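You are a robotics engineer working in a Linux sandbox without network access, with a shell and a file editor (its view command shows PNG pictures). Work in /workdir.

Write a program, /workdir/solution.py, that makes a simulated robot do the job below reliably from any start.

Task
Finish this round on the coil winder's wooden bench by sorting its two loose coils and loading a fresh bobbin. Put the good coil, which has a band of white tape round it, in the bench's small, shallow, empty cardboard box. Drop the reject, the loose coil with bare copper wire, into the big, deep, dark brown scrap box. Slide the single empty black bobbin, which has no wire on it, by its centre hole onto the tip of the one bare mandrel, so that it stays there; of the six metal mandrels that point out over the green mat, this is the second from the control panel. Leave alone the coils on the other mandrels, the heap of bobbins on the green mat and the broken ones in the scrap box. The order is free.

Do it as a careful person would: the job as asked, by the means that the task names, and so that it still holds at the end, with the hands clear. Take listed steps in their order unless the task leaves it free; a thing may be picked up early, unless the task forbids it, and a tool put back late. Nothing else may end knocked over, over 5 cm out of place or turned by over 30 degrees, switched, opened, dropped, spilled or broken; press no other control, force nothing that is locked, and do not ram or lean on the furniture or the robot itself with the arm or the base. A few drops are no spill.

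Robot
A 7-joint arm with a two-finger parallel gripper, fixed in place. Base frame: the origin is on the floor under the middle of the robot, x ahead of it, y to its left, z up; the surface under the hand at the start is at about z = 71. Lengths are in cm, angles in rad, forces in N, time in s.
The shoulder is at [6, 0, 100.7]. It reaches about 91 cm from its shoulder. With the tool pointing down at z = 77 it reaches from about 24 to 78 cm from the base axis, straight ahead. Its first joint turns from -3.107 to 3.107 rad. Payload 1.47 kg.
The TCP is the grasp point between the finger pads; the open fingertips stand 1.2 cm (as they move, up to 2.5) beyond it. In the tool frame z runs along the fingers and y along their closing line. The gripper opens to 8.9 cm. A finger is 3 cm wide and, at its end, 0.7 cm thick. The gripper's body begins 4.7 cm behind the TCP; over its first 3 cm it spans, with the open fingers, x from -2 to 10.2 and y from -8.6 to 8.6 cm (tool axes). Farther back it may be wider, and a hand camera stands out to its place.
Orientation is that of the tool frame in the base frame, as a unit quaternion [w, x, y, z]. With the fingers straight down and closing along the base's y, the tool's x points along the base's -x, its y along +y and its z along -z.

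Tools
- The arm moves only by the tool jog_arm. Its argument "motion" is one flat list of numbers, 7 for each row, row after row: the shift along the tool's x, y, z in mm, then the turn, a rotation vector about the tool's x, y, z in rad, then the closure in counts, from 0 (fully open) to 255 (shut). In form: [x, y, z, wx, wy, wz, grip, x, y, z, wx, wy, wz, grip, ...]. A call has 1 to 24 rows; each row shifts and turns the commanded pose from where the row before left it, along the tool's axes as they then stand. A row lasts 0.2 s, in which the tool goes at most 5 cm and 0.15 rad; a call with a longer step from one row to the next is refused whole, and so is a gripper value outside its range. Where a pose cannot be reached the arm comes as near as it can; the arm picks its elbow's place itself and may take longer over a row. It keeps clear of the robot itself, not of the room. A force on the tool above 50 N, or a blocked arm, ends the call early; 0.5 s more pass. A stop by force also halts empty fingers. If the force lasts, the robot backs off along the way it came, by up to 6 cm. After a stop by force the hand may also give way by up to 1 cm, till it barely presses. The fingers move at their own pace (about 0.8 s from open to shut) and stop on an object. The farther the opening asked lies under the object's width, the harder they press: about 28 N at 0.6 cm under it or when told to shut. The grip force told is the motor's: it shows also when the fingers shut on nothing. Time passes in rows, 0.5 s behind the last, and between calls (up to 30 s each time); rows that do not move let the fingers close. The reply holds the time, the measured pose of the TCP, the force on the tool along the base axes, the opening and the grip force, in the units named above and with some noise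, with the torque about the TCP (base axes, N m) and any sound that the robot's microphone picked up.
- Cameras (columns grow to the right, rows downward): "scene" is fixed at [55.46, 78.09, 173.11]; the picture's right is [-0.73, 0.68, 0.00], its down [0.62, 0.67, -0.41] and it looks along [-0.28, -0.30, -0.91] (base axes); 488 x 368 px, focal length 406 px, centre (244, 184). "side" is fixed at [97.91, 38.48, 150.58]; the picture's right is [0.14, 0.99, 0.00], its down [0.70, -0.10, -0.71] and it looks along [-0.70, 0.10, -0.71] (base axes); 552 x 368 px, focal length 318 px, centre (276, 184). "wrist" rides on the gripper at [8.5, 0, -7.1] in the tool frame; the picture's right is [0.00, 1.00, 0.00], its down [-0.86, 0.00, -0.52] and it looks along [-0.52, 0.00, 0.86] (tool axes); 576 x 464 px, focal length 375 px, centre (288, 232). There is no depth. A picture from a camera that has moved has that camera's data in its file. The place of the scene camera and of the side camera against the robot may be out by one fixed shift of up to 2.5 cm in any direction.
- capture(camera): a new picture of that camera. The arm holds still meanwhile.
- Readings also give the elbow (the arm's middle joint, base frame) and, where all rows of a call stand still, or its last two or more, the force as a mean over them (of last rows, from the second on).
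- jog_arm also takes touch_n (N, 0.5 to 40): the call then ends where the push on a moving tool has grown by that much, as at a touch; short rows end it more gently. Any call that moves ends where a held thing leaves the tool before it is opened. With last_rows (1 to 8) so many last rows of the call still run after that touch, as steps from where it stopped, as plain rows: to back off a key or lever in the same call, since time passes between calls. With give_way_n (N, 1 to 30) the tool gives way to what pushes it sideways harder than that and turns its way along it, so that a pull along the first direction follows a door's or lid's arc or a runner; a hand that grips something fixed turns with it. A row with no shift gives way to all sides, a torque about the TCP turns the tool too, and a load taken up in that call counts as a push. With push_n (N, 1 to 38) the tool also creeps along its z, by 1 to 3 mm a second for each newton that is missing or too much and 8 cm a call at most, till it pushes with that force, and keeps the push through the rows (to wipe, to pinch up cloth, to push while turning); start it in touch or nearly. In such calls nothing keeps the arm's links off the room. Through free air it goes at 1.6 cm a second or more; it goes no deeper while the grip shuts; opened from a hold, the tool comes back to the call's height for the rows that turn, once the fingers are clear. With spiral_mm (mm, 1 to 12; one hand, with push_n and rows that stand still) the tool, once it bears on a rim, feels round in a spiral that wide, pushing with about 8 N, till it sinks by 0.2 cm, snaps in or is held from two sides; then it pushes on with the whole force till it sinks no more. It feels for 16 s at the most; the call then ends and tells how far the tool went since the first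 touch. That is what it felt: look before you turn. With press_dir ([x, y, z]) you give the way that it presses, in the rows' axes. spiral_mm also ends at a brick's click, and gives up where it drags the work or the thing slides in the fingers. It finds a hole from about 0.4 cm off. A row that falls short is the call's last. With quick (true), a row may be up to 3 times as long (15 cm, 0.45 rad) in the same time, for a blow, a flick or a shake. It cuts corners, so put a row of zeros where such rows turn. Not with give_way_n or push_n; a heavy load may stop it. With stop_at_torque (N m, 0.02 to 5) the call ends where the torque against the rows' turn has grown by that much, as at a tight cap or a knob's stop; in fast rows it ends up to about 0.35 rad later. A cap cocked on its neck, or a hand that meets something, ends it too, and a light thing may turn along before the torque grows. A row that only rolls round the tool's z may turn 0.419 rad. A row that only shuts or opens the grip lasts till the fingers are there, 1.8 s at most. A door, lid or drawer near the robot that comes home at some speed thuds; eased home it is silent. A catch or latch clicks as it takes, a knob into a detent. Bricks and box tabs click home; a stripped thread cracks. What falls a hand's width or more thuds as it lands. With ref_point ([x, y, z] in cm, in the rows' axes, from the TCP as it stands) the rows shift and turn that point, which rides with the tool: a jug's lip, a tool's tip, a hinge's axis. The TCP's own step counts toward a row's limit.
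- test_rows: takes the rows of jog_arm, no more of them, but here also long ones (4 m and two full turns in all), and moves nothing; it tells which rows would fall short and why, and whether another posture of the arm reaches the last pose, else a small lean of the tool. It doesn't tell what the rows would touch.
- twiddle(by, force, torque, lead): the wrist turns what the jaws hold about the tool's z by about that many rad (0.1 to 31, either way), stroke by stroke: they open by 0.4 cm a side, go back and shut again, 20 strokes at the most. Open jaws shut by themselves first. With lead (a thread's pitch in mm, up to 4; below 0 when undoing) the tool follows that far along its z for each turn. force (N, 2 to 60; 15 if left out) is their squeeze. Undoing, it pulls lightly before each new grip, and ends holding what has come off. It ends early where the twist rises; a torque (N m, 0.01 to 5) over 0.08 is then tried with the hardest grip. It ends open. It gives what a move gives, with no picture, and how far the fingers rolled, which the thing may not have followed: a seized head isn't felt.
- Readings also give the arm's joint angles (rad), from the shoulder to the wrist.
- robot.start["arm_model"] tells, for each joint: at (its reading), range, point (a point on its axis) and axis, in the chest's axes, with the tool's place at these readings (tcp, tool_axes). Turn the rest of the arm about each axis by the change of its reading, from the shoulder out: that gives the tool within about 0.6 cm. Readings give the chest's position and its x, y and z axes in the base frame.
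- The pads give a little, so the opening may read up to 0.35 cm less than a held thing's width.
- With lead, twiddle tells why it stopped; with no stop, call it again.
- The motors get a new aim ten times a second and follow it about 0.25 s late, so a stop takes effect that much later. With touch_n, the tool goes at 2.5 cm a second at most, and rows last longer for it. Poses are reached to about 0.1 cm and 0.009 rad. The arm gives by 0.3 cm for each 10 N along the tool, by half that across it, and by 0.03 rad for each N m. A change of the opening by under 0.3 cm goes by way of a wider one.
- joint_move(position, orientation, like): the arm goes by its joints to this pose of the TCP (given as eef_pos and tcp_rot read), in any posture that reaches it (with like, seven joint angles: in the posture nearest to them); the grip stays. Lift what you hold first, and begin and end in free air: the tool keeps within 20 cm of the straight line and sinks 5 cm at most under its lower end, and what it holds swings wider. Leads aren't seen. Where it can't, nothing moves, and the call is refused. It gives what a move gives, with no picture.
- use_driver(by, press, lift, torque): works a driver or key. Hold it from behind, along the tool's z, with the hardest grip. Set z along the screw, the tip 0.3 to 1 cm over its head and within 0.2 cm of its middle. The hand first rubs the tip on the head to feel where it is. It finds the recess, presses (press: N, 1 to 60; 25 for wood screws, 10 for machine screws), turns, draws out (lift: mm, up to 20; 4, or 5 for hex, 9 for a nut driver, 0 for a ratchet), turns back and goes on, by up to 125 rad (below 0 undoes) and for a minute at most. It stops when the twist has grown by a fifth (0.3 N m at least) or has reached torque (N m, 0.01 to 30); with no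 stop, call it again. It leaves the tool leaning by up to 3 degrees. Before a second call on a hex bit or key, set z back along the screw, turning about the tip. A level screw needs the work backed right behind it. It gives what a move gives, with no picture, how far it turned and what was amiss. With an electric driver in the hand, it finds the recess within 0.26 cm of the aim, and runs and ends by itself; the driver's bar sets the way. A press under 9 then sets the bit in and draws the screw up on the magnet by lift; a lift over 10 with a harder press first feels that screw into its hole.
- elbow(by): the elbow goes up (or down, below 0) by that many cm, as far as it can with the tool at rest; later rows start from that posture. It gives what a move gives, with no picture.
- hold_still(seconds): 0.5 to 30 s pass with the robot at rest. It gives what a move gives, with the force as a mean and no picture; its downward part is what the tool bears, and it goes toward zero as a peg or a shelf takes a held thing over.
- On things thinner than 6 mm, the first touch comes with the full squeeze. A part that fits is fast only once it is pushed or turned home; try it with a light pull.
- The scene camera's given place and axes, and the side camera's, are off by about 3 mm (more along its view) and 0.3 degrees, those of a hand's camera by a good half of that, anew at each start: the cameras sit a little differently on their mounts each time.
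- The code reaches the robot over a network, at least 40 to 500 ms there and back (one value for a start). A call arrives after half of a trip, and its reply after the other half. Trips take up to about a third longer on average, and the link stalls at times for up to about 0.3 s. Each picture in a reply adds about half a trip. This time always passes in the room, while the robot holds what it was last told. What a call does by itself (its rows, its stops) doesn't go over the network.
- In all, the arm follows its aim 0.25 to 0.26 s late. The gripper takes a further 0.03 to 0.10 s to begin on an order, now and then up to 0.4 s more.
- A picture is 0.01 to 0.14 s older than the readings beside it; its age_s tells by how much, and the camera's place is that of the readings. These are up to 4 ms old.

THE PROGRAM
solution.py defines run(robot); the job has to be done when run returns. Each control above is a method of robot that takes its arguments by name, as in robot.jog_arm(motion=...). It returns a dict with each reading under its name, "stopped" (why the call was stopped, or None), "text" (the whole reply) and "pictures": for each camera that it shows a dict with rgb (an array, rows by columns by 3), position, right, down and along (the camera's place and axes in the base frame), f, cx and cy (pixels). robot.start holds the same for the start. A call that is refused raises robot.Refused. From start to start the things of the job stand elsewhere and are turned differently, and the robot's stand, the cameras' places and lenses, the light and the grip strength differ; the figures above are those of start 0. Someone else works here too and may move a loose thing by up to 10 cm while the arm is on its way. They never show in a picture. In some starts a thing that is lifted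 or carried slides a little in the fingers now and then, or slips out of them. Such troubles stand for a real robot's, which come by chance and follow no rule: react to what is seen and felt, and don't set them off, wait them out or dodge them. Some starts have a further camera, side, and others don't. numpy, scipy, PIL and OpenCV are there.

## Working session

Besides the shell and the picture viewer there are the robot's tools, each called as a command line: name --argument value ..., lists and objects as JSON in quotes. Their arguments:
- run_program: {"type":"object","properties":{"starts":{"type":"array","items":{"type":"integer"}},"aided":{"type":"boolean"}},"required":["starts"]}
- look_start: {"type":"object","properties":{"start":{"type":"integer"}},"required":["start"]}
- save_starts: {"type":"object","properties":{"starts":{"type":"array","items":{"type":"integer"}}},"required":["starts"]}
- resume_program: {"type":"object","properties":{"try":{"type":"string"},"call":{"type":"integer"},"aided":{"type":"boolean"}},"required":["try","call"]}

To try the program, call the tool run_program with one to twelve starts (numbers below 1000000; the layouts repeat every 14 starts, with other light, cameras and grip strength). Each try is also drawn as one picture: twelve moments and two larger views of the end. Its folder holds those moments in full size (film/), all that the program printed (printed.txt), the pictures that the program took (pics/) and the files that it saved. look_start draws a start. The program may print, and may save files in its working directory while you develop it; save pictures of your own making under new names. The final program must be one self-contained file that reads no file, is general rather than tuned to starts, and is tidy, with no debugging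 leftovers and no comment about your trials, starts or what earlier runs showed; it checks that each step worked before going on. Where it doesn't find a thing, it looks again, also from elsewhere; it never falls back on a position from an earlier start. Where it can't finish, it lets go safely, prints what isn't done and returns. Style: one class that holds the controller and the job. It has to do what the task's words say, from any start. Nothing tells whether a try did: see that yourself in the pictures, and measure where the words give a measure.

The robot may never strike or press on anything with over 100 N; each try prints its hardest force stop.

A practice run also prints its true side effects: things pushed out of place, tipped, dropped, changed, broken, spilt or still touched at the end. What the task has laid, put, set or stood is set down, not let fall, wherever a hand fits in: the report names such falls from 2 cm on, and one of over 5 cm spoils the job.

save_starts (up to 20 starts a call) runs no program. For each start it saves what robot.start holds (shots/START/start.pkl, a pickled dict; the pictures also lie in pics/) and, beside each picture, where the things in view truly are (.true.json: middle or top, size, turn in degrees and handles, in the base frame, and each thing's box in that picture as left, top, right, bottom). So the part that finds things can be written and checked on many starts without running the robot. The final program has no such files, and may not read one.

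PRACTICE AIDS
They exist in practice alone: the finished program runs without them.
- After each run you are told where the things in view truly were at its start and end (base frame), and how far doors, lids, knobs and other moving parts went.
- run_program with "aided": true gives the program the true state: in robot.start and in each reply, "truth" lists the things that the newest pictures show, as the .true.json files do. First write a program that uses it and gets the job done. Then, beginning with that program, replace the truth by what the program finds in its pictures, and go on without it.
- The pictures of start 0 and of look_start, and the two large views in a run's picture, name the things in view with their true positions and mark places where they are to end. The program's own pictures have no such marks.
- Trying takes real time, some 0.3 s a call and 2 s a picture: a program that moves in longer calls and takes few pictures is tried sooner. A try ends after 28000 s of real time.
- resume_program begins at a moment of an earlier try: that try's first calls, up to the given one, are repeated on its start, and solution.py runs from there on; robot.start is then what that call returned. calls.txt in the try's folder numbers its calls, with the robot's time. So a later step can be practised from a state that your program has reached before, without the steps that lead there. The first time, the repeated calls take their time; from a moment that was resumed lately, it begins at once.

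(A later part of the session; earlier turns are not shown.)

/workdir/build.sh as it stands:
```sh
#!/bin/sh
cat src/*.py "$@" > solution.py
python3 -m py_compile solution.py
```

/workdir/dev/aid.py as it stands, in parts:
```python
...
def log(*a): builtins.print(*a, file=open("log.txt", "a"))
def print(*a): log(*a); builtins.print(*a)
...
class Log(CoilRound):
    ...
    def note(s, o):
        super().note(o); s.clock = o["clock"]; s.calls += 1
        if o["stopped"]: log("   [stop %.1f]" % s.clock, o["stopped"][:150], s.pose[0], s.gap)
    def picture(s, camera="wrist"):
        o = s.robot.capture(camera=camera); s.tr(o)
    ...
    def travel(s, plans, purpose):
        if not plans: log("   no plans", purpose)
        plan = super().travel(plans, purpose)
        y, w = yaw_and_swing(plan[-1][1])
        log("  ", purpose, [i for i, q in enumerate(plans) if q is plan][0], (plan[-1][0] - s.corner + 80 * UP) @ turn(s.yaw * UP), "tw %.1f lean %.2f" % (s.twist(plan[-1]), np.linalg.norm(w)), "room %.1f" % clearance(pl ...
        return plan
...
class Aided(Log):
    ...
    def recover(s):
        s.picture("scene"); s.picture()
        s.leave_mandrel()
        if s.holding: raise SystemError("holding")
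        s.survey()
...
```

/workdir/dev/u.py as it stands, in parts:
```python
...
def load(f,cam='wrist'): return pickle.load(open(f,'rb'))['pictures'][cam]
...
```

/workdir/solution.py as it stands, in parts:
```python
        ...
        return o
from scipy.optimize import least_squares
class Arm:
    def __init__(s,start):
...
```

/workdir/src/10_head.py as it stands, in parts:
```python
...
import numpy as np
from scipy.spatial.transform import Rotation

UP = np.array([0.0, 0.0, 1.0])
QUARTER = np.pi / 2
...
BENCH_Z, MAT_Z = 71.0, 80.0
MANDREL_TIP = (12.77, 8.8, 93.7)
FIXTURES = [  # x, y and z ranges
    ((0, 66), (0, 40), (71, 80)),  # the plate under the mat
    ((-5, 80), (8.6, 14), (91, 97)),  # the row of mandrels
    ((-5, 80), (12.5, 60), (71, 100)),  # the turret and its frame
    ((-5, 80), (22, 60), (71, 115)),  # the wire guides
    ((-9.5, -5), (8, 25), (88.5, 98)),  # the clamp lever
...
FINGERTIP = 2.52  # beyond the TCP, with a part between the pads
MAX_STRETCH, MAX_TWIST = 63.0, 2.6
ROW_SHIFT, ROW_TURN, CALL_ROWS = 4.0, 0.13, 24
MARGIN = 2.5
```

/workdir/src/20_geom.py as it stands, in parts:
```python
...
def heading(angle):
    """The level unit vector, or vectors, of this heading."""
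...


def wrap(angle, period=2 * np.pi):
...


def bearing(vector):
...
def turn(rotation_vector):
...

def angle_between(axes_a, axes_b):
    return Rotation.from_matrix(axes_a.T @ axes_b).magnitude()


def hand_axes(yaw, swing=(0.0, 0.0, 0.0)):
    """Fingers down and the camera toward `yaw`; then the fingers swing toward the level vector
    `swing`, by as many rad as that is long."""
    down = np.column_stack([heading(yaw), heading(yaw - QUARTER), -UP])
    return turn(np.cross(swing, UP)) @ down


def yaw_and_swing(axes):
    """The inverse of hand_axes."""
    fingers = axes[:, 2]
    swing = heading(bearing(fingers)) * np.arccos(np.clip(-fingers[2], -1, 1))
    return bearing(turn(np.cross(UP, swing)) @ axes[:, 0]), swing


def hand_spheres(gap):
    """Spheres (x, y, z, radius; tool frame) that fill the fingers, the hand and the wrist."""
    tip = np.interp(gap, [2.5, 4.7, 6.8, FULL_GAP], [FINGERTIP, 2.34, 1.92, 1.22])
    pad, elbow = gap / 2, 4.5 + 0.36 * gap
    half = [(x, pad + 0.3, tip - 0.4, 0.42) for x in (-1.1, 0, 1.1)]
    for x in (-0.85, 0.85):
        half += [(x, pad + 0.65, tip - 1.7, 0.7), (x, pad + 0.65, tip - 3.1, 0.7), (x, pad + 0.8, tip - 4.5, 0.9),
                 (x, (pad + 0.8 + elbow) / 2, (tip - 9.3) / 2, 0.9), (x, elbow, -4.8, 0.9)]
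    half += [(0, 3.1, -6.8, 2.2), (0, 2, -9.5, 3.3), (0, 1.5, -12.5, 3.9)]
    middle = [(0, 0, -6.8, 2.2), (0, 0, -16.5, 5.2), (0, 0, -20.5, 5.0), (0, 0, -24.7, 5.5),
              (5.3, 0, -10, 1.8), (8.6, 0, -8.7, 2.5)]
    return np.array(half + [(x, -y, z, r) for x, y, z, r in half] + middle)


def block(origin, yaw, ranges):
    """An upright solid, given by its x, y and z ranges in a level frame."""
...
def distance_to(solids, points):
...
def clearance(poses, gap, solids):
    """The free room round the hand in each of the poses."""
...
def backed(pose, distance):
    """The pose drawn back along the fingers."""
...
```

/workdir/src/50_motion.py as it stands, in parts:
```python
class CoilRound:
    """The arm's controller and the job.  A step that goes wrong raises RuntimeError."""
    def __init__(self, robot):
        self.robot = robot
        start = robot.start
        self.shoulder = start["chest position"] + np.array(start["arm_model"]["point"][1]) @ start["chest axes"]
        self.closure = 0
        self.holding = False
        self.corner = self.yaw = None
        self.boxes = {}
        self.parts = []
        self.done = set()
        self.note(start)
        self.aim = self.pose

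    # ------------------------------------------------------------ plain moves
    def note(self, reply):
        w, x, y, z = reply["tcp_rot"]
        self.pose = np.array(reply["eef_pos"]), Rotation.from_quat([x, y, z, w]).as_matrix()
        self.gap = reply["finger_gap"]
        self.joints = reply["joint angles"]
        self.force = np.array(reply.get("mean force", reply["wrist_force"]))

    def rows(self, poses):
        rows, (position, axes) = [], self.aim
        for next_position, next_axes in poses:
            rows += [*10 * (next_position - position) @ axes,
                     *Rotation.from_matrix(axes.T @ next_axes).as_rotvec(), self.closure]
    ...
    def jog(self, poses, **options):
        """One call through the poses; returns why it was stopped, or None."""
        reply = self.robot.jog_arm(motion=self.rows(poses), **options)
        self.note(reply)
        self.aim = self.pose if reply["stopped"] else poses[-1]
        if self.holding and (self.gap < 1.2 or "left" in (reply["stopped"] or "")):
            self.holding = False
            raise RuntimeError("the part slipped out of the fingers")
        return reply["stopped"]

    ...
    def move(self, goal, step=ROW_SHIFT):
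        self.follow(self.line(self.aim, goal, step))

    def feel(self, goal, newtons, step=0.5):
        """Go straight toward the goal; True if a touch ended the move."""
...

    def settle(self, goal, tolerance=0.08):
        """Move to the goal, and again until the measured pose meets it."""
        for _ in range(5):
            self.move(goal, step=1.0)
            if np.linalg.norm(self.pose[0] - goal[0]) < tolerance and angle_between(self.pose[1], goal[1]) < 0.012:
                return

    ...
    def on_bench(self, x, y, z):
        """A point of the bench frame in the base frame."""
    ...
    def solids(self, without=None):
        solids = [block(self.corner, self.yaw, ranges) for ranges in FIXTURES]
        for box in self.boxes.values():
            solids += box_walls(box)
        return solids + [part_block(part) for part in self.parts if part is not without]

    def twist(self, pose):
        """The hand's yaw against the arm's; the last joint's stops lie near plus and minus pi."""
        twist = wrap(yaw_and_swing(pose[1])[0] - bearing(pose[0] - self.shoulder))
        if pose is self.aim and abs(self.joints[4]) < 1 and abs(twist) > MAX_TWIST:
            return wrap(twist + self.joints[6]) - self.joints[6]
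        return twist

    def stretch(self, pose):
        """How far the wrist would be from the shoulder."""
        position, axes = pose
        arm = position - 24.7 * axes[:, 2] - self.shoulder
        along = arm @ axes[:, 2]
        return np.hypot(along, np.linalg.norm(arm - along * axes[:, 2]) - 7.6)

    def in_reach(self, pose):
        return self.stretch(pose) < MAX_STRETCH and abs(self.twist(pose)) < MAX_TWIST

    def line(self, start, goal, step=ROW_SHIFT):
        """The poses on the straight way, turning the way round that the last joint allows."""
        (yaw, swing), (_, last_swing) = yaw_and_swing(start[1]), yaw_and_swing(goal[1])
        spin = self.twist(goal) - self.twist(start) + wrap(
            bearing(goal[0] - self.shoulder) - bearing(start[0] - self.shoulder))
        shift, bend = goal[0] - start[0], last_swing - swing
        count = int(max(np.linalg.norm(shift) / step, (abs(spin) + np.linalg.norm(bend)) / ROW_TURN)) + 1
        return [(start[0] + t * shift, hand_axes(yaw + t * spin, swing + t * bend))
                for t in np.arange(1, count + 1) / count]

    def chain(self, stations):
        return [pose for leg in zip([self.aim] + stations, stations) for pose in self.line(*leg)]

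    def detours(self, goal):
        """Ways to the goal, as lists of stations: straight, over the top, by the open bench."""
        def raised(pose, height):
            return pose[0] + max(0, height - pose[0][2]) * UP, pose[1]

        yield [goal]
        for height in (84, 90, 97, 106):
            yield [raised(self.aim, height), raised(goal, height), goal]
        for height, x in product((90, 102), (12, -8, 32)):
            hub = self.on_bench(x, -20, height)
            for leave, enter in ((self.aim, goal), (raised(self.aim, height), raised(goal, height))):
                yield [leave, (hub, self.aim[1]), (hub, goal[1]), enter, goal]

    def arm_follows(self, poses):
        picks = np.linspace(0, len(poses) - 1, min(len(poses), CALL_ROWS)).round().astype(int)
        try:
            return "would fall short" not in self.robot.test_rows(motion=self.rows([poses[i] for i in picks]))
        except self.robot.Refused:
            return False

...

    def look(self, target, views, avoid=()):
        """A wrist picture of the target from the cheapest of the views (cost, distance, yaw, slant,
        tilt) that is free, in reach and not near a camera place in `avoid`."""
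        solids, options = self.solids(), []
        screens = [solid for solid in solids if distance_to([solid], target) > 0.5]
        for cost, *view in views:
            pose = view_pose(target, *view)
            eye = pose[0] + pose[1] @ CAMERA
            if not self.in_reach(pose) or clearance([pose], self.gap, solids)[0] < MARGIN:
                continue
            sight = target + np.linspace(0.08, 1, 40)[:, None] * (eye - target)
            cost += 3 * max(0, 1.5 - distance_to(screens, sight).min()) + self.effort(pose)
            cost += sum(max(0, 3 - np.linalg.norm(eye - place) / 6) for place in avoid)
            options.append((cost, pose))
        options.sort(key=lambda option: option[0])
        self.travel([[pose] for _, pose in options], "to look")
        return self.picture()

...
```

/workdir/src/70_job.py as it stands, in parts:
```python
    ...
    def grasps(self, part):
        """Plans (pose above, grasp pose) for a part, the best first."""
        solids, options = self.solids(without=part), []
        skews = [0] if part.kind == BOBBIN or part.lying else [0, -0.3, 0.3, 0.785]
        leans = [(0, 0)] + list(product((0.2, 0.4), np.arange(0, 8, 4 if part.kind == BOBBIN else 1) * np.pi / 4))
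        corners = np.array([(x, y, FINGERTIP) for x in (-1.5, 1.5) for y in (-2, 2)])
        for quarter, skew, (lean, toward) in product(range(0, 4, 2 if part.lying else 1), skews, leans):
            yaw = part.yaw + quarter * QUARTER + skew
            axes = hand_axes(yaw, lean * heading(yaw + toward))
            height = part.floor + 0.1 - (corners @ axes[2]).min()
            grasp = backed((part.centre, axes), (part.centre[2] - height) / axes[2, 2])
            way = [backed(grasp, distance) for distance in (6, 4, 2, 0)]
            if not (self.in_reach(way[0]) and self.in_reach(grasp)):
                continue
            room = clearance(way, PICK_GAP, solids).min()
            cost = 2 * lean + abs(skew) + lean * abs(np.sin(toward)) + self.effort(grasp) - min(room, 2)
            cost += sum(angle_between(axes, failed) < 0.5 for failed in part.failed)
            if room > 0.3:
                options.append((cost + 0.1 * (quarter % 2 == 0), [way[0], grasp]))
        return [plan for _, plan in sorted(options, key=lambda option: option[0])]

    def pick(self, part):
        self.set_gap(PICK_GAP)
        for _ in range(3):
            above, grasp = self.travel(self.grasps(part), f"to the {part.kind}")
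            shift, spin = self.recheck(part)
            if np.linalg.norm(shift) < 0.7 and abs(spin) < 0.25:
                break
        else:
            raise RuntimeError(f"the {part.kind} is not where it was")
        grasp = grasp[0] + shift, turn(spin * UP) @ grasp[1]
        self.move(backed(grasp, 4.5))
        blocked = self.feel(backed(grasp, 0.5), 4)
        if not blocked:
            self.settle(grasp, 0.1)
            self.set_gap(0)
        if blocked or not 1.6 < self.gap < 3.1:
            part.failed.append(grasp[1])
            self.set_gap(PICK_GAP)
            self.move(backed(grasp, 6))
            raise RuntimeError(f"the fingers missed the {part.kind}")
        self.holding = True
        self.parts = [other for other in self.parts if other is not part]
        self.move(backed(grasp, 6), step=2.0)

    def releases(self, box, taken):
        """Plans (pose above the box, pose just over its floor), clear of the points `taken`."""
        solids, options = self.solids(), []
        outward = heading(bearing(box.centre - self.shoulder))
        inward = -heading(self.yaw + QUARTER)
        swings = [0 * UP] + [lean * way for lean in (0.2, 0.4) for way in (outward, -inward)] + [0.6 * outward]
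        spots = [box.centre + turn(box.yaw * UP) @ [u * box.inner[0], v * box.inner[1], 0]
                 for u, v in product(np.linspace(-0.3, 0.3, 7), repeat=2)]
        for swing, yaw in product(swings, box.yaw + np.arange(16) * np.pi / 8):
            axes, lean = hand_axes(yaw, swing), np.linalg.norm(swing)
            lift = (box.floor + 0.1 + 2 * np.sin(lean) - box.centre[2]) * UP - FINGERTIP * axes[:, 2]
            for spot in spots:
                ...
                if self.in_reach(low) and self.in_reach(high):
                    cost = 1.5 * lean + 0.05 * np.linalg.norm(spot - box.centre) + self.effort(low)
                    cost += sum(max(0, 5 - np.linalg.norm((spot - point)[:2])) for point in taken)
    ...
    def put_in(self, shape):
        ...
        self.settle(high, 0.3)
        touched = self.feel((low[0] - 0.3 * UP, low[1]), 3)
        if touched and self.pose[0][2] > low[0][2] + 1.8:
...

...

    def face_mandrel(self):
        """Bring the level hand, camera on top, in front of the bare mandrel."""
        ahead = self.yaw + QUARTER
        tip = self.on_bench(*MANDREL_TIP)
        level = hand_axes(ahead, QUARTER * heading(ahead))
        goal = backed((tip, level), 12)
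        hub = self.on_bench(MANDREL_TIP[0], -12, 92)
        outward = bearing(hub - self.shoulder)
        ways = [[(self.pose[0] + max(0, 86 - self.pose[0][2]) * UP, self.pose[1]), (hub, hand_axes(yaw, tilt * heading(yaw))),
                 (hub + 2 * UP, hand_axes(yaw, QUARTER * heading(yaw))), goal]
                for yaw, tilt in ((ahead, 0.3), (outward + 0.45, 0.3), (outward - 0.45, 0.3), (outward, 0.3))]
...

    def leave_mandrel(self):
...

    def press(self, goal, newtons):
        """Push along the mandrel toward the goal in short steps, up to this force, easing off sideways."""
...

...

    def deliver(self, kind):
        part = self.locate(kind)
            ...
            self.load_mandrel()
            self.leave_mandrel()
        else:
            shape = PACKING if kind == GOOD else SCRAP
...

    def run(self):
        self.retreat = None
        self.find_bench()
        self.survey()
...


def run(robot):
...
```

View /workdir/pics/a.png

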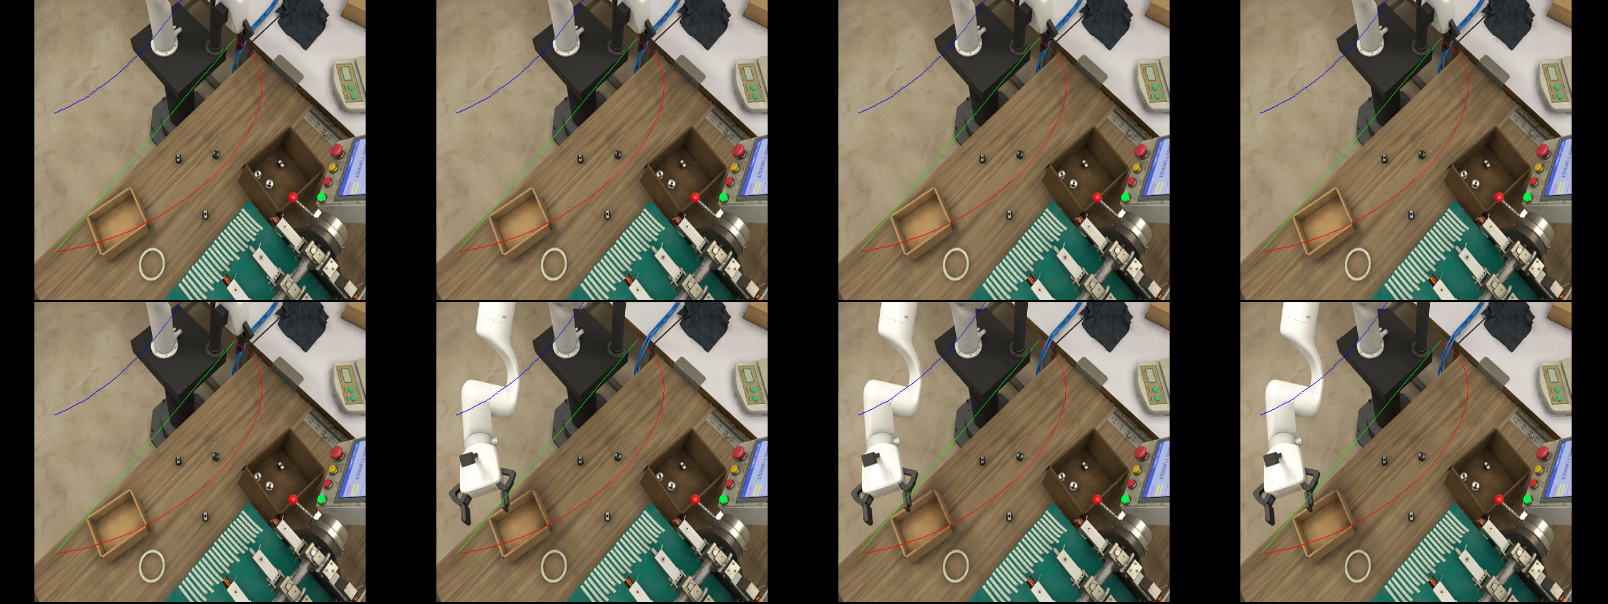

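```bash
cd /workdir; python3 - <<'E'
s=open('src/10_head.py').read()
s=s.replace("from scipy.spatial","from scipy.optimize import least_squares\nfrom scipy.spatial")
s=s.replace("""MAX_STRETCH, MAX_TWIST = 63.0, 2.6
ROW_SHIFT, ROW_TURN, CALL_ROWS = 4.0, 0.13, 24
""","""STAND = [((-16, 16), (-15, 15), (0, 74.5)), ((-2, 14), (-8, 8), (74, 108))]  # base frame
MAX_STRETCH, MAX_TWIST = 63.0, 2.7
ROW_SHIFT, ROW_TURN, CALL_ROWS = 3.0, 0.12, 24
HOP = np.array([0.5, 0.6, 0.8, 0.8, 1.0, 0.9, 2.0])  # the most that each joint turns in one joint move
""")
open('src/10_head.py','w').write(s)

s=open('src/20_geom.py').read()
a=s.index("def angle_between"); b=s.index("def hand_axes")
s=s[:a]+'''def turn_between(axes_a, axes_b):
    """The rotation vector that takes the first axes into the second."""
    return Rotation.from_matrix(axes_b @ axes_a.T).as_rotvec()


def angle_between(axes_a, axes_b):
    return np.linalg.norm(turn_between(axes_a, axes_b))


'''+s[b:]
a=s.index("def yaw_and_swing"); b=s.index("def hand_spheres")
s=s[:a]+'''def hand_yaw(axes):
    """The yaw that hand_axes was given."""
    return np.arctan2(axes[1, 0] + axes[0, 1], axes[0, 0] - axes[1, 1])


'''+s[b:]
s+='''def raised(pose, height):
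    return pose[0] + max(0, height - pose[0][2]) * UP, pose[1]


def line(start, goal, step):
    """The poses on the straight way to the goal, a row apart."""
    shift, spin = goal[0] - start[0], turn_between(start[1], goal[1])
    count = int(max(np.linalg.norm(shift) / step, np.linalg.norm(spin) / ROW_TURN)) + 1
    return [(start[0] + t * shift, turn(t * spin) @ start[1]) for t in np.arange(1, count + 1) / count]


'''
open('src/20_geom.py','w').write(s)

s=open('src/50_motion.py').read()
s=s.replace("""        start = robot.start
        self.shoulder = start["chest position"] + np.array(start["arm_model"]["point"][1]) @ start["chest axes"]
""","""        start, model = robot.start, robot.start["arm_model"]
        chest, chest_axes = np.array(start["chest position"]), np.array(start["chest axes"])
        self.pivots, self.hinges = chest + model["point"] @ chest_axes, model["axis"] @ chest_axes
        self.model_pose = chest + model["tcp"] @ chest_axes, (model["tool_axes"] @ chest_axes).T
        self.model_joints = np.array(model["at"])
        self.limits = np.transpose(model["range"]) + [[0.15], [-0.15]]
        self.shoulder = self.pivots[1]
""")
s=s.replace('self.joints = reply["joint angles"]','self.joints = np.array(reply["joint angles"])')
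s=s.replace("""        self.force = np.array(reply.get("mean force", reply["wrist_force"]))
""","""        self.force = np.array(reply.get("mean force", reply["wrist_force"]))
        self.aim = self.pose
        if self.holding and self.gap < 1.2:
            self.holding = False
            raise RuntimeError("the part slipped out of the fingers")
""")
s=s.replace("""        self.note(start)
        self.aim = self.pose
""","""        self.note(start)
""")
a=s.index("        self.aim = self.pose if reply"); b=s.index("    def settle")
s=s[:a]+'''        if not reply["stopped"]:
            self.aim = poses[-1]
        return reply["stopped"]

    def move(self, goal, step=ROW_SHIFT, **options):
        """Go straight to the goal; with touch_n, True tells that a touch ended the move.
        The aim is trimmed by a part of the miss that is left."""
        poses = line(self.aim, goal, step)
        for first in range(0, len(poses), CALL_ROWS):
            stopped = self.jog(poses[first:first + CALL_ROWS], **options)
            if stopped and options:
                return True
            miss, skew = self.pose[0] - self.aim[0], turn_between(self.aim[1], self.pose[1])
            if stopped or np.linalg.norm(miss) > 1 or np.linalg.norm(skew) > 0.06:
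                self.aim = self.pose
                raise RuntimeError(f"the arm fell short of its path ({stopped})")
            self.aim = self.aim[0] + 0.4 * miss, turn(0.4 * skew) @ self.aim[1]
        return False

'''+s[b:]
a=s.index("    def twist"); b=s.index("    def look(self")
s=s[:a]+'''    def twist(self, pose):
        """The hand's yaw against the arm's; the last joint's stops lie near plus and minus pi."""
        return wrap(hand_yaw(pose[1]) - bearing(pose[0] - self.shoulder))

    def in_reach(self, pose):
        """A quick test of the wrist's distance from the shoulder, and of the twist."""
        position, axes = pose
        arm = position - 24.7 * axes[:, 2] - self.shoulder
        along = arm @ axes[:, 2]
        stretch = np.hypot(along, np.linalg.norm(arm - along * axes[:, 2]) - 7.6)
        return stretch < MAX_STRETCH and abs(self.twist(pose)) < MAX_TWIST

    def effort(self, pose):
        """A small cost for turning far and for coming near the last joint's stops."""
        twist = self.twist(pose)
        return 0.1 * abs(twist + self.joints[6]) + 0.3 * max(0, abs(twist) - 2)

    def skeleton(self, joints):
        """The TCP's pose at these joint angles, and a point on each joint's axis."""
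        axes, shift, points = np.eye(3), np.zeros(3), []
        for pivot, step in zip(self.pivots, turn(self.hinges * (joints - self.model_joints)[:, None])):
            points.append(axes @ pivot + shift)
            shift = shift + axes @ (pivot - step @ pivot)
            axes = axes @ step
        return (axes @ self.model_pose[0] + shift, axes @ self.model_pose[1]), points

    def posture(self, pose, seed):
        """Joint angles near the seed that reach the pose, or None."""
        def miss(joints):
            position, axes = self.skeleton(joints)[0]
            return np.r_[position - pose[0], 30 * turn_between(pose[1], axes),
                         (joints - seed) * [0.03, 0.03, 0.5, 0.03, 0.03, 0.03, 0.03]]

        seed = np.clip(seed, self.limits[0] + 0.01, self.limits[1] - 0.01)
        fit = least_squares(miss, seed, bounds=self.limits, ftol=1e-3, max_nfev=60)
        return fit.x if np.linalg.norm(fit.fun[:6]) < 0.2 else None

    def postures(self, plan):
        """Elbow-up postures for the plan's first pose from which the others are in easy reach."""
        twist, azimuth = self.twist(plan[0]), bearing(plan[0][0] - self.shoulder)
        wrists = [(0, 0.9, -twist)]
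        if plan[0][1][2, 2] > -0.7:
            wrists += [(2.3, 0.9, -2.5), (-2.3, 0.9, 2.5), (0, -0.9, -twist)]
        found = []
        for wrist in wrists:
            joints = self.posture(plan[0], np.array([azimuth, 0.4, 0, 1.7, *wrist]))
            onward = [] if joints is None else [self.posture(pose, joints) for pose in plan[1:]]
            if joints is not None and all(q is not None and np.abs(q - joints).max() < 0.9 for q in onward):
                bend = min(abs(q[5]) for q in [joints] + onward)
                found.append((np.abs(joints - self.joints).max() + 3 * abs(joints[2]) + 8 * max(0, 0.5 - bend), joints))
        return [joints for _, joints in sorted(found, key=lambda option: option[0])]

    def detours(self, goal, joints):
        """Lists of postures that lead to the goal: at once, over the top, by the open bench."""
        yield [joints]
        for height in (85, 91, 98, 107):
            leave = [self.posture(raised(self.pose, height), self.joints)] if self.pose[0][2] < height - 2 else []
            enter = [self.posture(raised(goal, height), joints)] if goal[0][2] < height - 2 else []
            for stations in (leave, enter, leave + enter):
                yield stations + [joints]
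        for height, x in product((92, 104), (12, -6, 30)):
            place = self.on_bench(x, -22, height)
            leave, enter = (self.posture(raised(backed(pose, 5), height - 4), seed)
                            for pose, seed in ((self.pose, self.joints), (goal, joints)))
            hubs = [self.posture((place, pose[1]), seed) for pose, seed in ((self.pose, self.joints), (goal, joints))]
            for stations in (hubs[:1], hubs[1:], [leave], [enter], [leave, enter], [leave, *hubs, enter]):
                yield stations + [joints]

    def arm_clearance(self, path, solids):
        """The least free room round the hand and the forearm in these postures."""
        poses, points = zip(*(self.skeleton(joints) for joints in path))
        points = np.array(points)
        forearm = points[:, 5] + np.linspace(0, 0.6, 4)[:, None, None] * (points[:, 3] - points[:, 5])
        return min(clearance(poses, self.gap, solids).min(), distance_to(solids, forearm).min() - 6)

    def route(self, goal, joints):
        """The postures, a short joint move apart, of a clear way to the goal, or None."""
        solids = self.solids() + [block(self.corner, self.yaw, ((-60, 90), (-40, 40), (60, BENCH_Z + 1.5)))]
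        room = min(MARGIN, self.arm_clearance([self.joints, joints], solids) - 0.4)
        for stations in self.detours(goal, joints):
            if any(station is None for station in stations):
                continue
            hops = [self.joints]
            for station in stations:
                hops += list(np.linspace(hops[-1], station, int(np.max(np.abs(station - hops[-1]) / HOP)) + 2)[1:])
            if all(self.arm_clearance(np.linspace(*leg, 14), solids) >= room for leg in zip(hops, hops[1:])):
                return hops[1:]
        return None

    def travel(self, plans, purpose):
        """Go to the first pose of the first plan, a list of poses, that the arm can carry out."""
        for plan in plans[:15]:
            for joints in self.postures(plan):
                hops = self.route(plan[0], joints)
                if hops:
                    for hop in hops:
                        self.hop(plan[0] if hop is hops[-1] else self.skeleton(hop)[0], hop)
                    return plan
        raise RuntimeError(f"no clear way {purpose}")

    def hop(self, pose, joints):
        x, y, z, w = Rotation.from_matrix(pose[1]).as_quat().tolist()
        reply = self.robot.joint_move(position=pose[0].tolist(), orientation=[w, x, y, z], like=joints.tolist())
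        self.note(reply)
        if reply["stopped"] or np.linalg.norm(self.pose[0] - pose[0]) > 1:
            raise RuntimeError(f"the arm fell short of its path ({reply['stopped']})")
        self.aim = pose

'''+s[b:]
s=s.replace("""        solids = [block(self.corner, self.yaw, ranges) for ranges in FIXTURES]
""","""        solids = [block(self.corner, self.yaw, ranges) for ranges in FIXTURES]
        solids += [block((0, 0), 0, ranges) for ranges in STAND]
""")
open('src/50_motion.py','w').write(s)

s=open('src/70_job.py').read()
s=s.replace("self.feel(backed(grasp, 0.5), 4)","self.move(backed(grasp, 0.5), step=0.5, touch_n=4)")
s=s.replace("self.feel((low[0] - 0.3 * UP, low[1]), 3)","self.move((low[0] - 0.3 * UP, low[1]), step=0.5, touch_n=3)")
s=s.replace("self.line(","line(")
a=s.index("    def face_mandrel"); b=s.index("    def press(")
s=s[:a]+'''    def face_mandrel(self):
        """Bring the level hand, camera on top, in front of the bare mandrel."""
        ahead = self.yaw + QUARTER
        at_tip = self.on_bench(*MANDREL_TIP), hand_axes(ahead, QUARTER * heading(ahead))
        plan = [backed(at_tip, 12), backed(at_tip, 1.5)]
        plan += [backed((at_tip[0] + side * heading(self.yaw), at_tip[1]), 8.5) for side in (-4, 4)]
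        self.travel([plan], "to the mandrel")
        return at_tip[1]

'''+s[b:]
s=s.replace("            self.leave_mandrel()\n","").replace("        self.retreat = None\n","")
s=s.replace("""        inward = -heading(self.yaw + QUARTER)
        swings = [0 * UP] + [lean * way for lean in (0.2, 0.4) for way in (outward, -inward)] + [0.6 * outward]""","""        ahead = heading(self.yaw + QUARTER)
        swings = [0 * UP] + [lean * way for lean in (0.2, 0.4) for way in (outward, ahead)] + [0.6 * outward]""")
open('src/70_job.py','w').write(s)

s=open('dev/aid.py').read()
a=s.index("    def arm_follows"); b=s.index("    def deliver")
s=s[:a]+'''    def hop(s, pose, joints):
        super().hop(pose, joints)
        if np.abs(s.joints - joints).max() > 0.1: log("   hop differs", s.joints - joints)
'''+s[b:]
s=s.replace("y, w = yaw_and_swing(plan[-1][1])","w = np.arccos(-plan[-1][1][2, 2] * 0.999999)").replace("np.linalg.norm(w))","w)")
s=s.replace("        s.leave_mandrel()\n","")
s=s.replace("""        super().note(o); s.clock = o["clock"]; s.calls += 1
        if o["stopped"]: log("   [stop %.1f]" % s.clock, o["stopped"][:150], s.pose[0], s.gap)""","""        s.clock = o["clock"]; s.calls += 1
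        if o["stopped"]: log("   [stop %.1f]" % s.clock, o["stopped"][:60 if "as was asked" in o["stopped"] else 250], o["eef_pos"], o["finger_gap"])
        super().note(o)""")
open('dev/aid.py','w').write(s)
E
./build.sh dev/aid.py
cat > dev/fake.py <<'E'
"""kinematic stand-in for the robot, to test the planning offline"""
import sys,pickle,json,glob,time,os
import numpy as np
sys.path.insert(0,'/workdir')
import solution as S
from scipy.spatial.transform import Rotation as Rot
class Fake:
    class Refused(Exception): pass
    def __init__(s,n):
        s.start=pickle.load(open(f'/workdir/shots/{n}/start.pkl','rb')); s.t=0
        s.start['truth']=[t for f in glob.glob(f'/workdir/shots/{n}/pics/*.true.json') for t in json.load(open(f))['things']]
        s.k=S.CoilRound(s); s.q=s.k.joints; s.pose=s.k.pose; s.gap=8.89; s.grip=0
    def rep(s):
        x,y,z,w=Rot.from_matrix(s.pose[1]).as_quat()
        return {'stopped':None,'clock':s.t,'eef_pos':list(s.pose[0]),'tcp_rot':[w,x,y,z],'wrist_force':[0,0,0],'finger_gap':s.gap,'joint angles':list(s.q),'grip_force':28}
    def joint_move(s,position,orientation,like):
        w,x,y,z=orientation; s.pose=np.array(position),Rot.from_quat([x,y,z,w]).as_matrix(); s.t+=.8+np.abs(s.q-like).max()/.7; s.q=np.array(like); return s.rep()
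    def jog_arm(s,motion,**k):
        for r in np.reshape(motion,(-1,7)):
            s.pose=s.pose[0]+s.pose[1]@r[:3]/10,s.pose[1]@S.turn(r[3:6]); s.t+=.2; s.gap=max(2.5,8.89*(1-r[6]/255))
        s.q=s.k.posture(s.pose,s.q); s.t+=.8; return s.rep()
    def capture(s,camera): return {'pictures':{camera:{'rgb':np.zeros((4,4,3),np.uint8)}},'truth':[]}
class A(S.Aided):
    def held_bobbin(s): return np.array([0,0,1.65]),0.
    def depth_on(s,*a): return 2
    def picture(s,camera='wrist'): return None
if __name__=='__main__':
    os.chdir('/tmp')
    for n in map(int,sys.argv[1:]):
        if os.path.exists('log.txt'): os.remove('log.txt')
        t=time.process_time(); a=A(Fake(n)); a.run(); print(n,'t=%.0f calls=%d cpu %.0f'%(a.clock,a.calls,time.process_time()-t))
        print(''.join(l for l in open('log.txt') if ('into' in l or 'to the' in l or 'to look 0' not in l and 'to look' in l)),end='')
E
python3 dev/fake.py 0 1 2 3 4 5 6 7 8 9 10 11 12 13 2>&1 | grep -v ^done | sed 's/  */ /g' | cut -c1-150
```

```text
0 t=154 calls=93 cpu 8
 to the good coil 0 [12.97 -8.67 73.62] tw -1.8 lean 0.00 room 2.5 [1.09 0.99 0. 1.03 0. 1.12 1.79]
 into the packing box 0 [ 39.38 -27.51 74.37] tw 1.1 lean 0.20 room 2.1 [ 0.63 0.84 0. 1.14 0. 0.96 -1.14]
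 to the reject coil 0 [ -4.23 -20.67 73.62] tw 2.3 lean 0.00 room 4.2 [ 1.28 0.39 0. 2.05 0. 0.69 -2.26]
 into the scrap box 0 [-14.84 -0.53 82.2 ] tw -0.1 lean 0.40 room 2.1 [1.51 0.53 0. 1.54 0.04 0.67 0.03]
 to the empty bobbin 0 [ 7.87 -29.87 73.62] tw -0.1 lean 0.00 room 12.8 [0.98 0.31 0. 2.19 0. 0.64 0.06]
 to the mandrel 0 [16.77 0.3 93.7 ] tw 0.5 lean 1.57 room 5.8 [ 0.98 0.66 -0. 1.75 2.41 0.98 -2.68]
1 t=143 calls=88 cpu 11
 to the good coil 0 [ 16.27 -16.07 73.62] tw 0.1 lean 0.00 room 6.4 [ 0.95 0.64 0. 1.65 0. 0.85 -0.1 ]
 into the packing box 0 [ 35.53 -27.16 74.37] tw -0.9 lean 0.20 room 1.9 [0.56 0.67 0. 1.41 0.21 0.97 0.72]
 to the reject coil 0 [ 5.37 -21.77 73.62] tw -0.2 lean 0.00 room 9.4 [1.06 0.34 0. 2.14 0. 0.66 0.19]
 into the scrap box 0 [-19.11 -8.17 74.02] tw 0.8 lean 0.00 room 1.8 [ 1.58 0.35 0. 1.66 -0. 1.13 -0.82]
 to the empty bobbin 0 [ 9.97 -37.37 73.62] tw 0.7 lean 0.00 room 8.3 [ 0.77 0.09 -0. 2.5 0. 0.55 -0.68]
 to the mandrel 0 [16.77 0.3 93.7 ] tw 0.5 lean 1.57 room 5.8 [ 0.83 0.97 0. 1.66 -0.81 -1.21 0.36]
2 t=150 calls=91 cpu 9
 to the good coil 0 [17.27 -9.07 73.62] tw -1.6 lean 0.00 room 3.2 [-0.75 0.69 0. 1.57 0. 0.88 1.59]
 into the packing box 0 [ 47.27 -19. 74.71] tw -0.9 lean 0.60 room 1.6 [-1.12 0.93 -0. 1.18 -0.01 0.43 0.94]
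 to the reject coil 0 [ -3.26 -15.96 73.87] tw -1.9 lean 0.20 room 3.0 [-0.6 0.17 0. 2.4 0.38 0.56 1.48]
 into the scrap box 0 [-18.77 0.02 74.02] tw -1.8 lean 0.00 room 1.8 [-0.11 0.27 -0. 1.78 0. 1.09 1.8 ]
 to the empty bobbin 0 [ 7.17 -18.17 73.62] tw -1.1 lean 0.00 room 8.7 [-0.73 0.3 -0. 2.2 0. 0.64 1.05]
 to the mandrel 0 [16.77 0.3 93.7 ] tw 0.7 lean 1.57 room 5.8 [-1. 0.92 -0. 1.78 -1.04 -1.34 0.38]
3 t=149 calls=89 cpu 8
 to the good coil 0 [ 16.07 -11.27 73.62] tw 2.1 lean 0.00 room 4.2 [ 1.03 0.95 -0. 1.11 -0. 1.08 -2.14]
 into the packing box 0 [ 39.69 -31.28 74.37] tw 1.4 lean 0.20 room 2.3 [ 0.59 0.75 -0. 1.29 -0. 0.89 -1.36]
 to the reject coil 0 [ 3.27 -14.27 73.62] tw 1.6 lean 0.00 room 7.3 [ 1.19 0.64 -0. 1.66 -0. 0.85 -1.58]
 into the scrap box 0 [-24.11 1.7 74.37] tw -1.0 lean 0.20 room 1.4 [ 1.65 0.79 -0. 1.03 -0.02 1.12 1.04]
 to the empty bobbin 0 [ 10.57 -33.27 73.62] tw -1.1 lean 0.00 room 8.2 [ 0.9 0.28 -0. 2.23 -0. 0.63 1.09]
 to the mandrel 0 [16.77 0.3 93.7 ] tw 0.5 lean 1.57 room 5.8 [ 0.98 0.66 -0. 1.75 2.41 0.98 -2.68]
4 t=147 calls=90 cpu 9
 to the good coil 0 [ 17.37 -20.37 73.62] tw 2.4 lean 0.00 room 8.8 [ 1.01 0.6 -0. 1.73 -0. 0.82 -2.38]
 into the packing box 0 [ 45.43 -29.1 74.37] tw 1.9 lean 0.20 room 1.9 [ 0.61 0.83 -0. 1.15 -0. 0.95 -1.88]
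 to the reject coil 0 [ 0.97 -25.17 73.62] tw 2.1 lean 0.00 room 3.5 [ 1.25 0.28 -0. 2.23 -0. 0.63 -2.06]
 into the scrap box 0 [-13.5 -6.91 74.02] tw 0.7 lean 0.00 room 1.8 [ 1.57 0.59 -0. 1.3 -0. 1.25 -0.71]
 to the empty bobbin 0 [ 12.07 -33.87 73.62] tw 1.5 lean 0.00 room 12.6 [ 0.95 0.21 -0. 2.33 -0. 0.6 -1.51]
 to the mandrel 0 [16.77 0.3 93.7 ] tw 0.4 lean 1.57 room 5.8 [ 0.97 0.99 0. 1.63 -0.67 -1.15 0.31]
5 t=157 calls=95 cpu 9
 to the good coil 0 [17.01 -5.47 73.87] tw 0.6 lean 0.20 room 1.6 [ 1.02 1.01 0. 1.05 0.15 0.93 -0.73]
 into the packing box 0 [ 42.77 -22.88 74.6 ] tw 1.6 lean 0.40 room 2.0 [ 0.65 0.93 -0. 1.07 -0. 0.74 -1.61]
 to the reject coil 0 [ -5.88 -17.48 73.87] tw -2.2 lean 0.20 room 2.9 [1.27 0.4 0. 2.08 0.31 0.57 1.91]
 into the scrap box 0 [-21.98 -0.08 74.37] tw -2.1 lean 0.20 room 1.7 [ 1.62 0.69 -0. 1.19 -0.01 1.06 2.07]
 to the empty bobbin 0 [ 11.67 -21.47 73.62] tw -1.3 lean 0.00 room 7.1 [1.01 0.56 0. 1.79 0. 0.79 1.32]
 to the mandrel 0 [16.77 0.3 93.7 ] tw 0.5 lean 1.57 room 5.8 [ 0.98 0.66 -0. 1.75 2.41 0.98 -2.68]
6 t=146 calls=90 cpu 10
 to the good coil 0 [ 15.77 -16.87 73.62] tw 1.0 lean 0.00 room 2.4 [ 0.95 0.61 -0. 1.69 -0. 0.83 -1.01]
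 into the packing box 0 [ 26.57 -31.07 74.02] tw 0.9 lean 0.00 room 2.0 [ 0.64 0.42 -0. 1.77 -0. 0.95 -0.9 ]
 to the reject coil 0 [ 8.57 -19.87 73.62] tw 1.6 lean 0.00 room 6.1 [ 1.03 0.43 -0. 2. -0. 0.71 -1.59]
 into the scrap box 0 [-15.63 -4.72 74.02] tw 0.1 lean 0.00 room 1.8 [ 1.52 0.48 -0. 1.47 0. 1.19 -0.15]
 to the empty bobbin 0 [ 11.37 -37.07 73.62] tw -0.2 lean 0.00 room 2.0 [ 0.75 0.12 0. 2.46 -0. 0.56 0.15]
 to the mandrel 0 [16.77 0.3 93.7 ] tw 0.5 lean 1.57 room 5.8 [ 0.83 0.98 0. 1.66 -0.81 -1.21 0.36]
7 t=152 calls=90 cpu 9
 to the good coil 0 [17.77 -7.27 73.62] tw -2.2 lean 0.00 room 2.3 [1.01 0.95 0. 1.11 0. 1.09 2.23]
 into the packing box 0 [ 29.4 -23.66 74.37] tw -0.8 lean 0.20 room 2.1 [0.66 0.56 0. 1.59 0.2 0.88 0.62]
 to the reject coil 0 [-2.34 -8.9 73.87] tw -1.1 lean 0.20 room 2.1 [1.21 0.68 0. 1.57 0.2 1.01 0.92]
 into the scrap box 0 [-19.32 1.66 74.02] tw -2.4 lean 0.00 room 1.3 [1.58 0.76 0. 1.02 0. 1.36 2.38]
 to the empty bobbin 0 [ 11.47 -12.97 73.62] tw -1.3 lean 0.00 room 2.7 [1.04 0.64 0. 1.65 0. 0.85 1.25]
 to the mandrel 0 [16.77 0.3 93.7 ] tw 0.5 lean 1.57 room 5.8 [ 0.83 0.98 0. 1.66 -0.81 -1.21 0.36]
8 t=155 calls=95 cpu 9
 to the good coil 0 [ 17.57 -17.87 73.62] tw 0.2 lean 0.00 room 8.5 [-0.8 0.41 0. 2.03 0. 0.7 -0.21]
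 into the packing box 0 [ 54.63 -30.95 74.6 ] tw 0.4 lean 0.40 room 1.8 [-1.27 0.95 0. 1.03 0. 0.76 -0.35]
 to the reject coil 0 [ -5.03 -29.87 73.62] tw -0.8 lean 0.00 room 1.8 [-0.55 -0.27 -0. 2.9 -0. 0.51 0.85]
 into the scrap box 0 [-13.14 -11.15 74.02] tw 0.0 lean 0.00 room 1.8 [-0.16 -0.09 -0. 2.22 -0. 1.01 -0.01]
 to the empty bobbin 0 [ 11.37 -33.17 73.62] tw 0.1 lean 0.00 room 10.8 [-0.98 0.02 -0. 2.59 -0. 0.53 -0.13]
 to the mandrel 0 [16.77 0.3 93.7 ] tw 0.6 lean 1.57 room 5.8 [-0.92 0.84 -0. 1.99 -0.95 -1.38 0.26]
9 t=149 calls=94 cpu 12
 to the good coil 0 [ 16.97 -14.17 73.62] tw 1.6 lean 0.00 room 6.0 [-0.81 0.57 0. 1.77 0. 0.8 -1.61]
 into the packing box 0 [ 32.17 -30.97 74.02] tw 1.0 lean 0.00 room 2.0 [-1.19 0.58 -0. 1.52 0. 1.04 -0.99]
 to the reject coil 0 [ -3.73 -23.67 73.62] tw -0.1 lean 0.00 room 4.8 [-0.61 0.01 -0. 2.61 0. 0.53 0.13]
 into the scrap box 0 [-18.19 -3.13 74.02] tw -0.4 lean 0.00 room 1.9 [-0.13 0.17 0. 1.91 0. 1.06 0.35]
 to the empty bobbin 0 [ 10.17 -28.27 73.62] tw 0.1 lean 0.00 room 3.7 [-0.94 0.18 0. 2.37 0. 0.59 -0.13]
 to the mandrel 0 [16.77 0.3 93.7 ] tw 0.7 lean 1.57 room 5.8 [-1. 0.92 -0. 1.78 -1.04 -1.34 0.38]
10 t=155 calls=93 cpu 8
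 to the good coil 0 [16.58 -2.82 74.01] tw -0.1 lean 0.40 room 0.4 [ 0.75 0.51 -0. 2.05 -0.11 0.18 0.15]
 into the packing box 0 [ 27.05 -27.75 74.02] tw -0.3 lean 0.00 room 2.0 [ 0.47 -0.09 -0. 2.44 0. 0.79 0.28]
 to the reject coil 0 [ 7.33 -16.79 73.62] tw -1.6 lean 0.00 room 3.5 [ 0.93 0.34 -0. 2.14 -0. 0.66 1.56]
 into the scrap box 0 [-14.24 -0.57 81.97] tw 2.6 lean 0.20 room 2.2 [ 1.22 0.77 -0. 1.05 -0.09 1.14 -2.57]
 to the empty bobbin 0 [ 9.8 -26.19 73.62] tw 0.7 lean 0.00 room 2.5 [ 0.9 0.09 -0. 2.5 -0. 0.55 -0.65]
 to the mandrel 0 [16.77 0.3 93.7 ] tw 0.0 lean 1.57 room 5.8 [ 0.83 0.76 -0. 2.19 0.05 -1.38 -0.01]
11 t=160 calls=94 cpu 11
 to the good coil 0 [ 17.27 -11.67 73.62] tw -0.9 lean 0.00 room 4.6 [-0.78 0.63 0. 1.67 0. 0.84 0.93]
 into the packing box 0 [ 35.27 -30.82 74.37] tw 1.2 lean 0.20 room 2.1 [-1.2 0.54 0. 1.64 0. 0.76 -1.18]
 to the reject coil 0 [ -0.81 -16.57 73.87] tw -2.5 lean 0.20 room 3.8 [-0.6 0.13 0. 2.5 0.34 0.37 2.18]
 into the scrap box 0 [-17.07 0. 74.02] tw -1.9 lean 0.00 room 1.8 [-0.14 0.28 0. 1.77 0. 1.1 1.86]
 to the empty bobbin 0 [ 11.37 -32.47 73.62] tw -1.8 lean 0.00 room 4.1 [-1.03 0.15 0. 2.42 0. 0.57 1.83]
 to the mandrel 0 [16.77 0.3 93.7 ] tw 0.7 lean 1.57 room 5.8 [-1. 0.92 -0. 1.78 -1.04 -1.34 0.38]
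12 t=149 calls=91 cpu 10
 to the good coil 0 [ 17.87 -19.87 73.62] tw -0.1 lean 0.00 room 9.0 [ 0.89 0.58 -0. 1.75 -0. 0.81 0.12]
 into the packing box 0 [ 44.45 -30.42 74.37] tw -1.7 lean 0.20 room 2.2 [ 0.5 0.84 -0. 1.14 -0. 0.96 1.68]
 to the reject coil 0 [ -7.96 -25.46 73.87] tw -2.1 lean 0.20 room 2.3 [1.24 0.07 0. 2.55 0.41 0.46 1.7 ]
 into the scrap box 0 [-19.61 -6.07 74.02] tw -1.6 lean 0.00 room 1.8 [ 1.58 0.43 -0. 1.55 -0. 1.16 1.59]
 to the empty bobbin 0 [ 12.37 -31.17 73.62] tw -1.4 lean 0.00 room 12.3 [ 0.83 0.25 0. 2.27 -0. 0.62 1.42]
 to the mandrel 0 [16.77 0.3 93.7 ] tw 0.5 lean 1.57 room 5.8 [ 0.83 0.98 0. 1.66 -0.81 -1.21 0.36]
13 t=146 calls=92 cpu 11
 to the good coil 0 [ 14.97 -23.77 73.62] tw -1.7 lean 0.00 room 1.8 [ 0.96 0.36 0. 2.1 -0. 0.67 1.73]
 into the packing box 0 [ 31.83 -29.99 74.37] tw -1.7 lean 0.20 room 2.2 [ 0.66 0.33 -0. 1.97 -0. 0.64 1.71]
 to the reject coil 0 [ -7.23 -29.47 73.62] tw -2.6 lean 0.00 room 2.4 [ 1.39 -0.02 0. 2.63 -0. 0.52 2.56]
 into the scrap box 0 [-15.4 -8.94 74.02] tw -2.3 lean 0.00 room 1.8 [ 1.6 0.33 -0. 1.7 -0. 1.12 2.25]
 to the empty bobbin 0 [ 6.37 -32.77 73.62] tw -1.9 lean 0.00 room 8.3 [ 1.01 0.04 0. 2.57 -0. 0.54 1.88]
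 to the mandrel 0 [16.77 0.3 93.7 ] tw 0.4 lean 1.57 room 5.8 [ 0.92 0.9 0. 1.83 -0.7 -1.25 0.26]
```

```bash
cd /workdir; python3 - <<'E'
s=open('src/70_job.py').read()
s=s.replace("cost = 1.5 * lean + 0.05","cost = 3 * lean + 0.05")
s=s.replace("cost = 2 * lean + abs(skew)","cost = 3 * lean + abs(skew)")
open('src/70_job.py','w').write(s)
E
./build.sh dev/aid.py; cat > lg.sh <<'E'
#!/bin/sh
# notable lines of the logs
for d in "$@"; do echo "# $d"; grep -v 'to look 0\|^==\|as was asked\|^ *File\|^ *[~^]\|^t=\|^done\|to the .* 0 \[\|into the .* 0 \[' $d/log.txt | sed 's/  */ /g; s/.name.: .empty bobbin., //; s/.size.: [^]]*], //; s/, .foot.*//' | cut -c1-${W:-150}; done
E
chmod +x lg.sh
```

```text
(no output)
```

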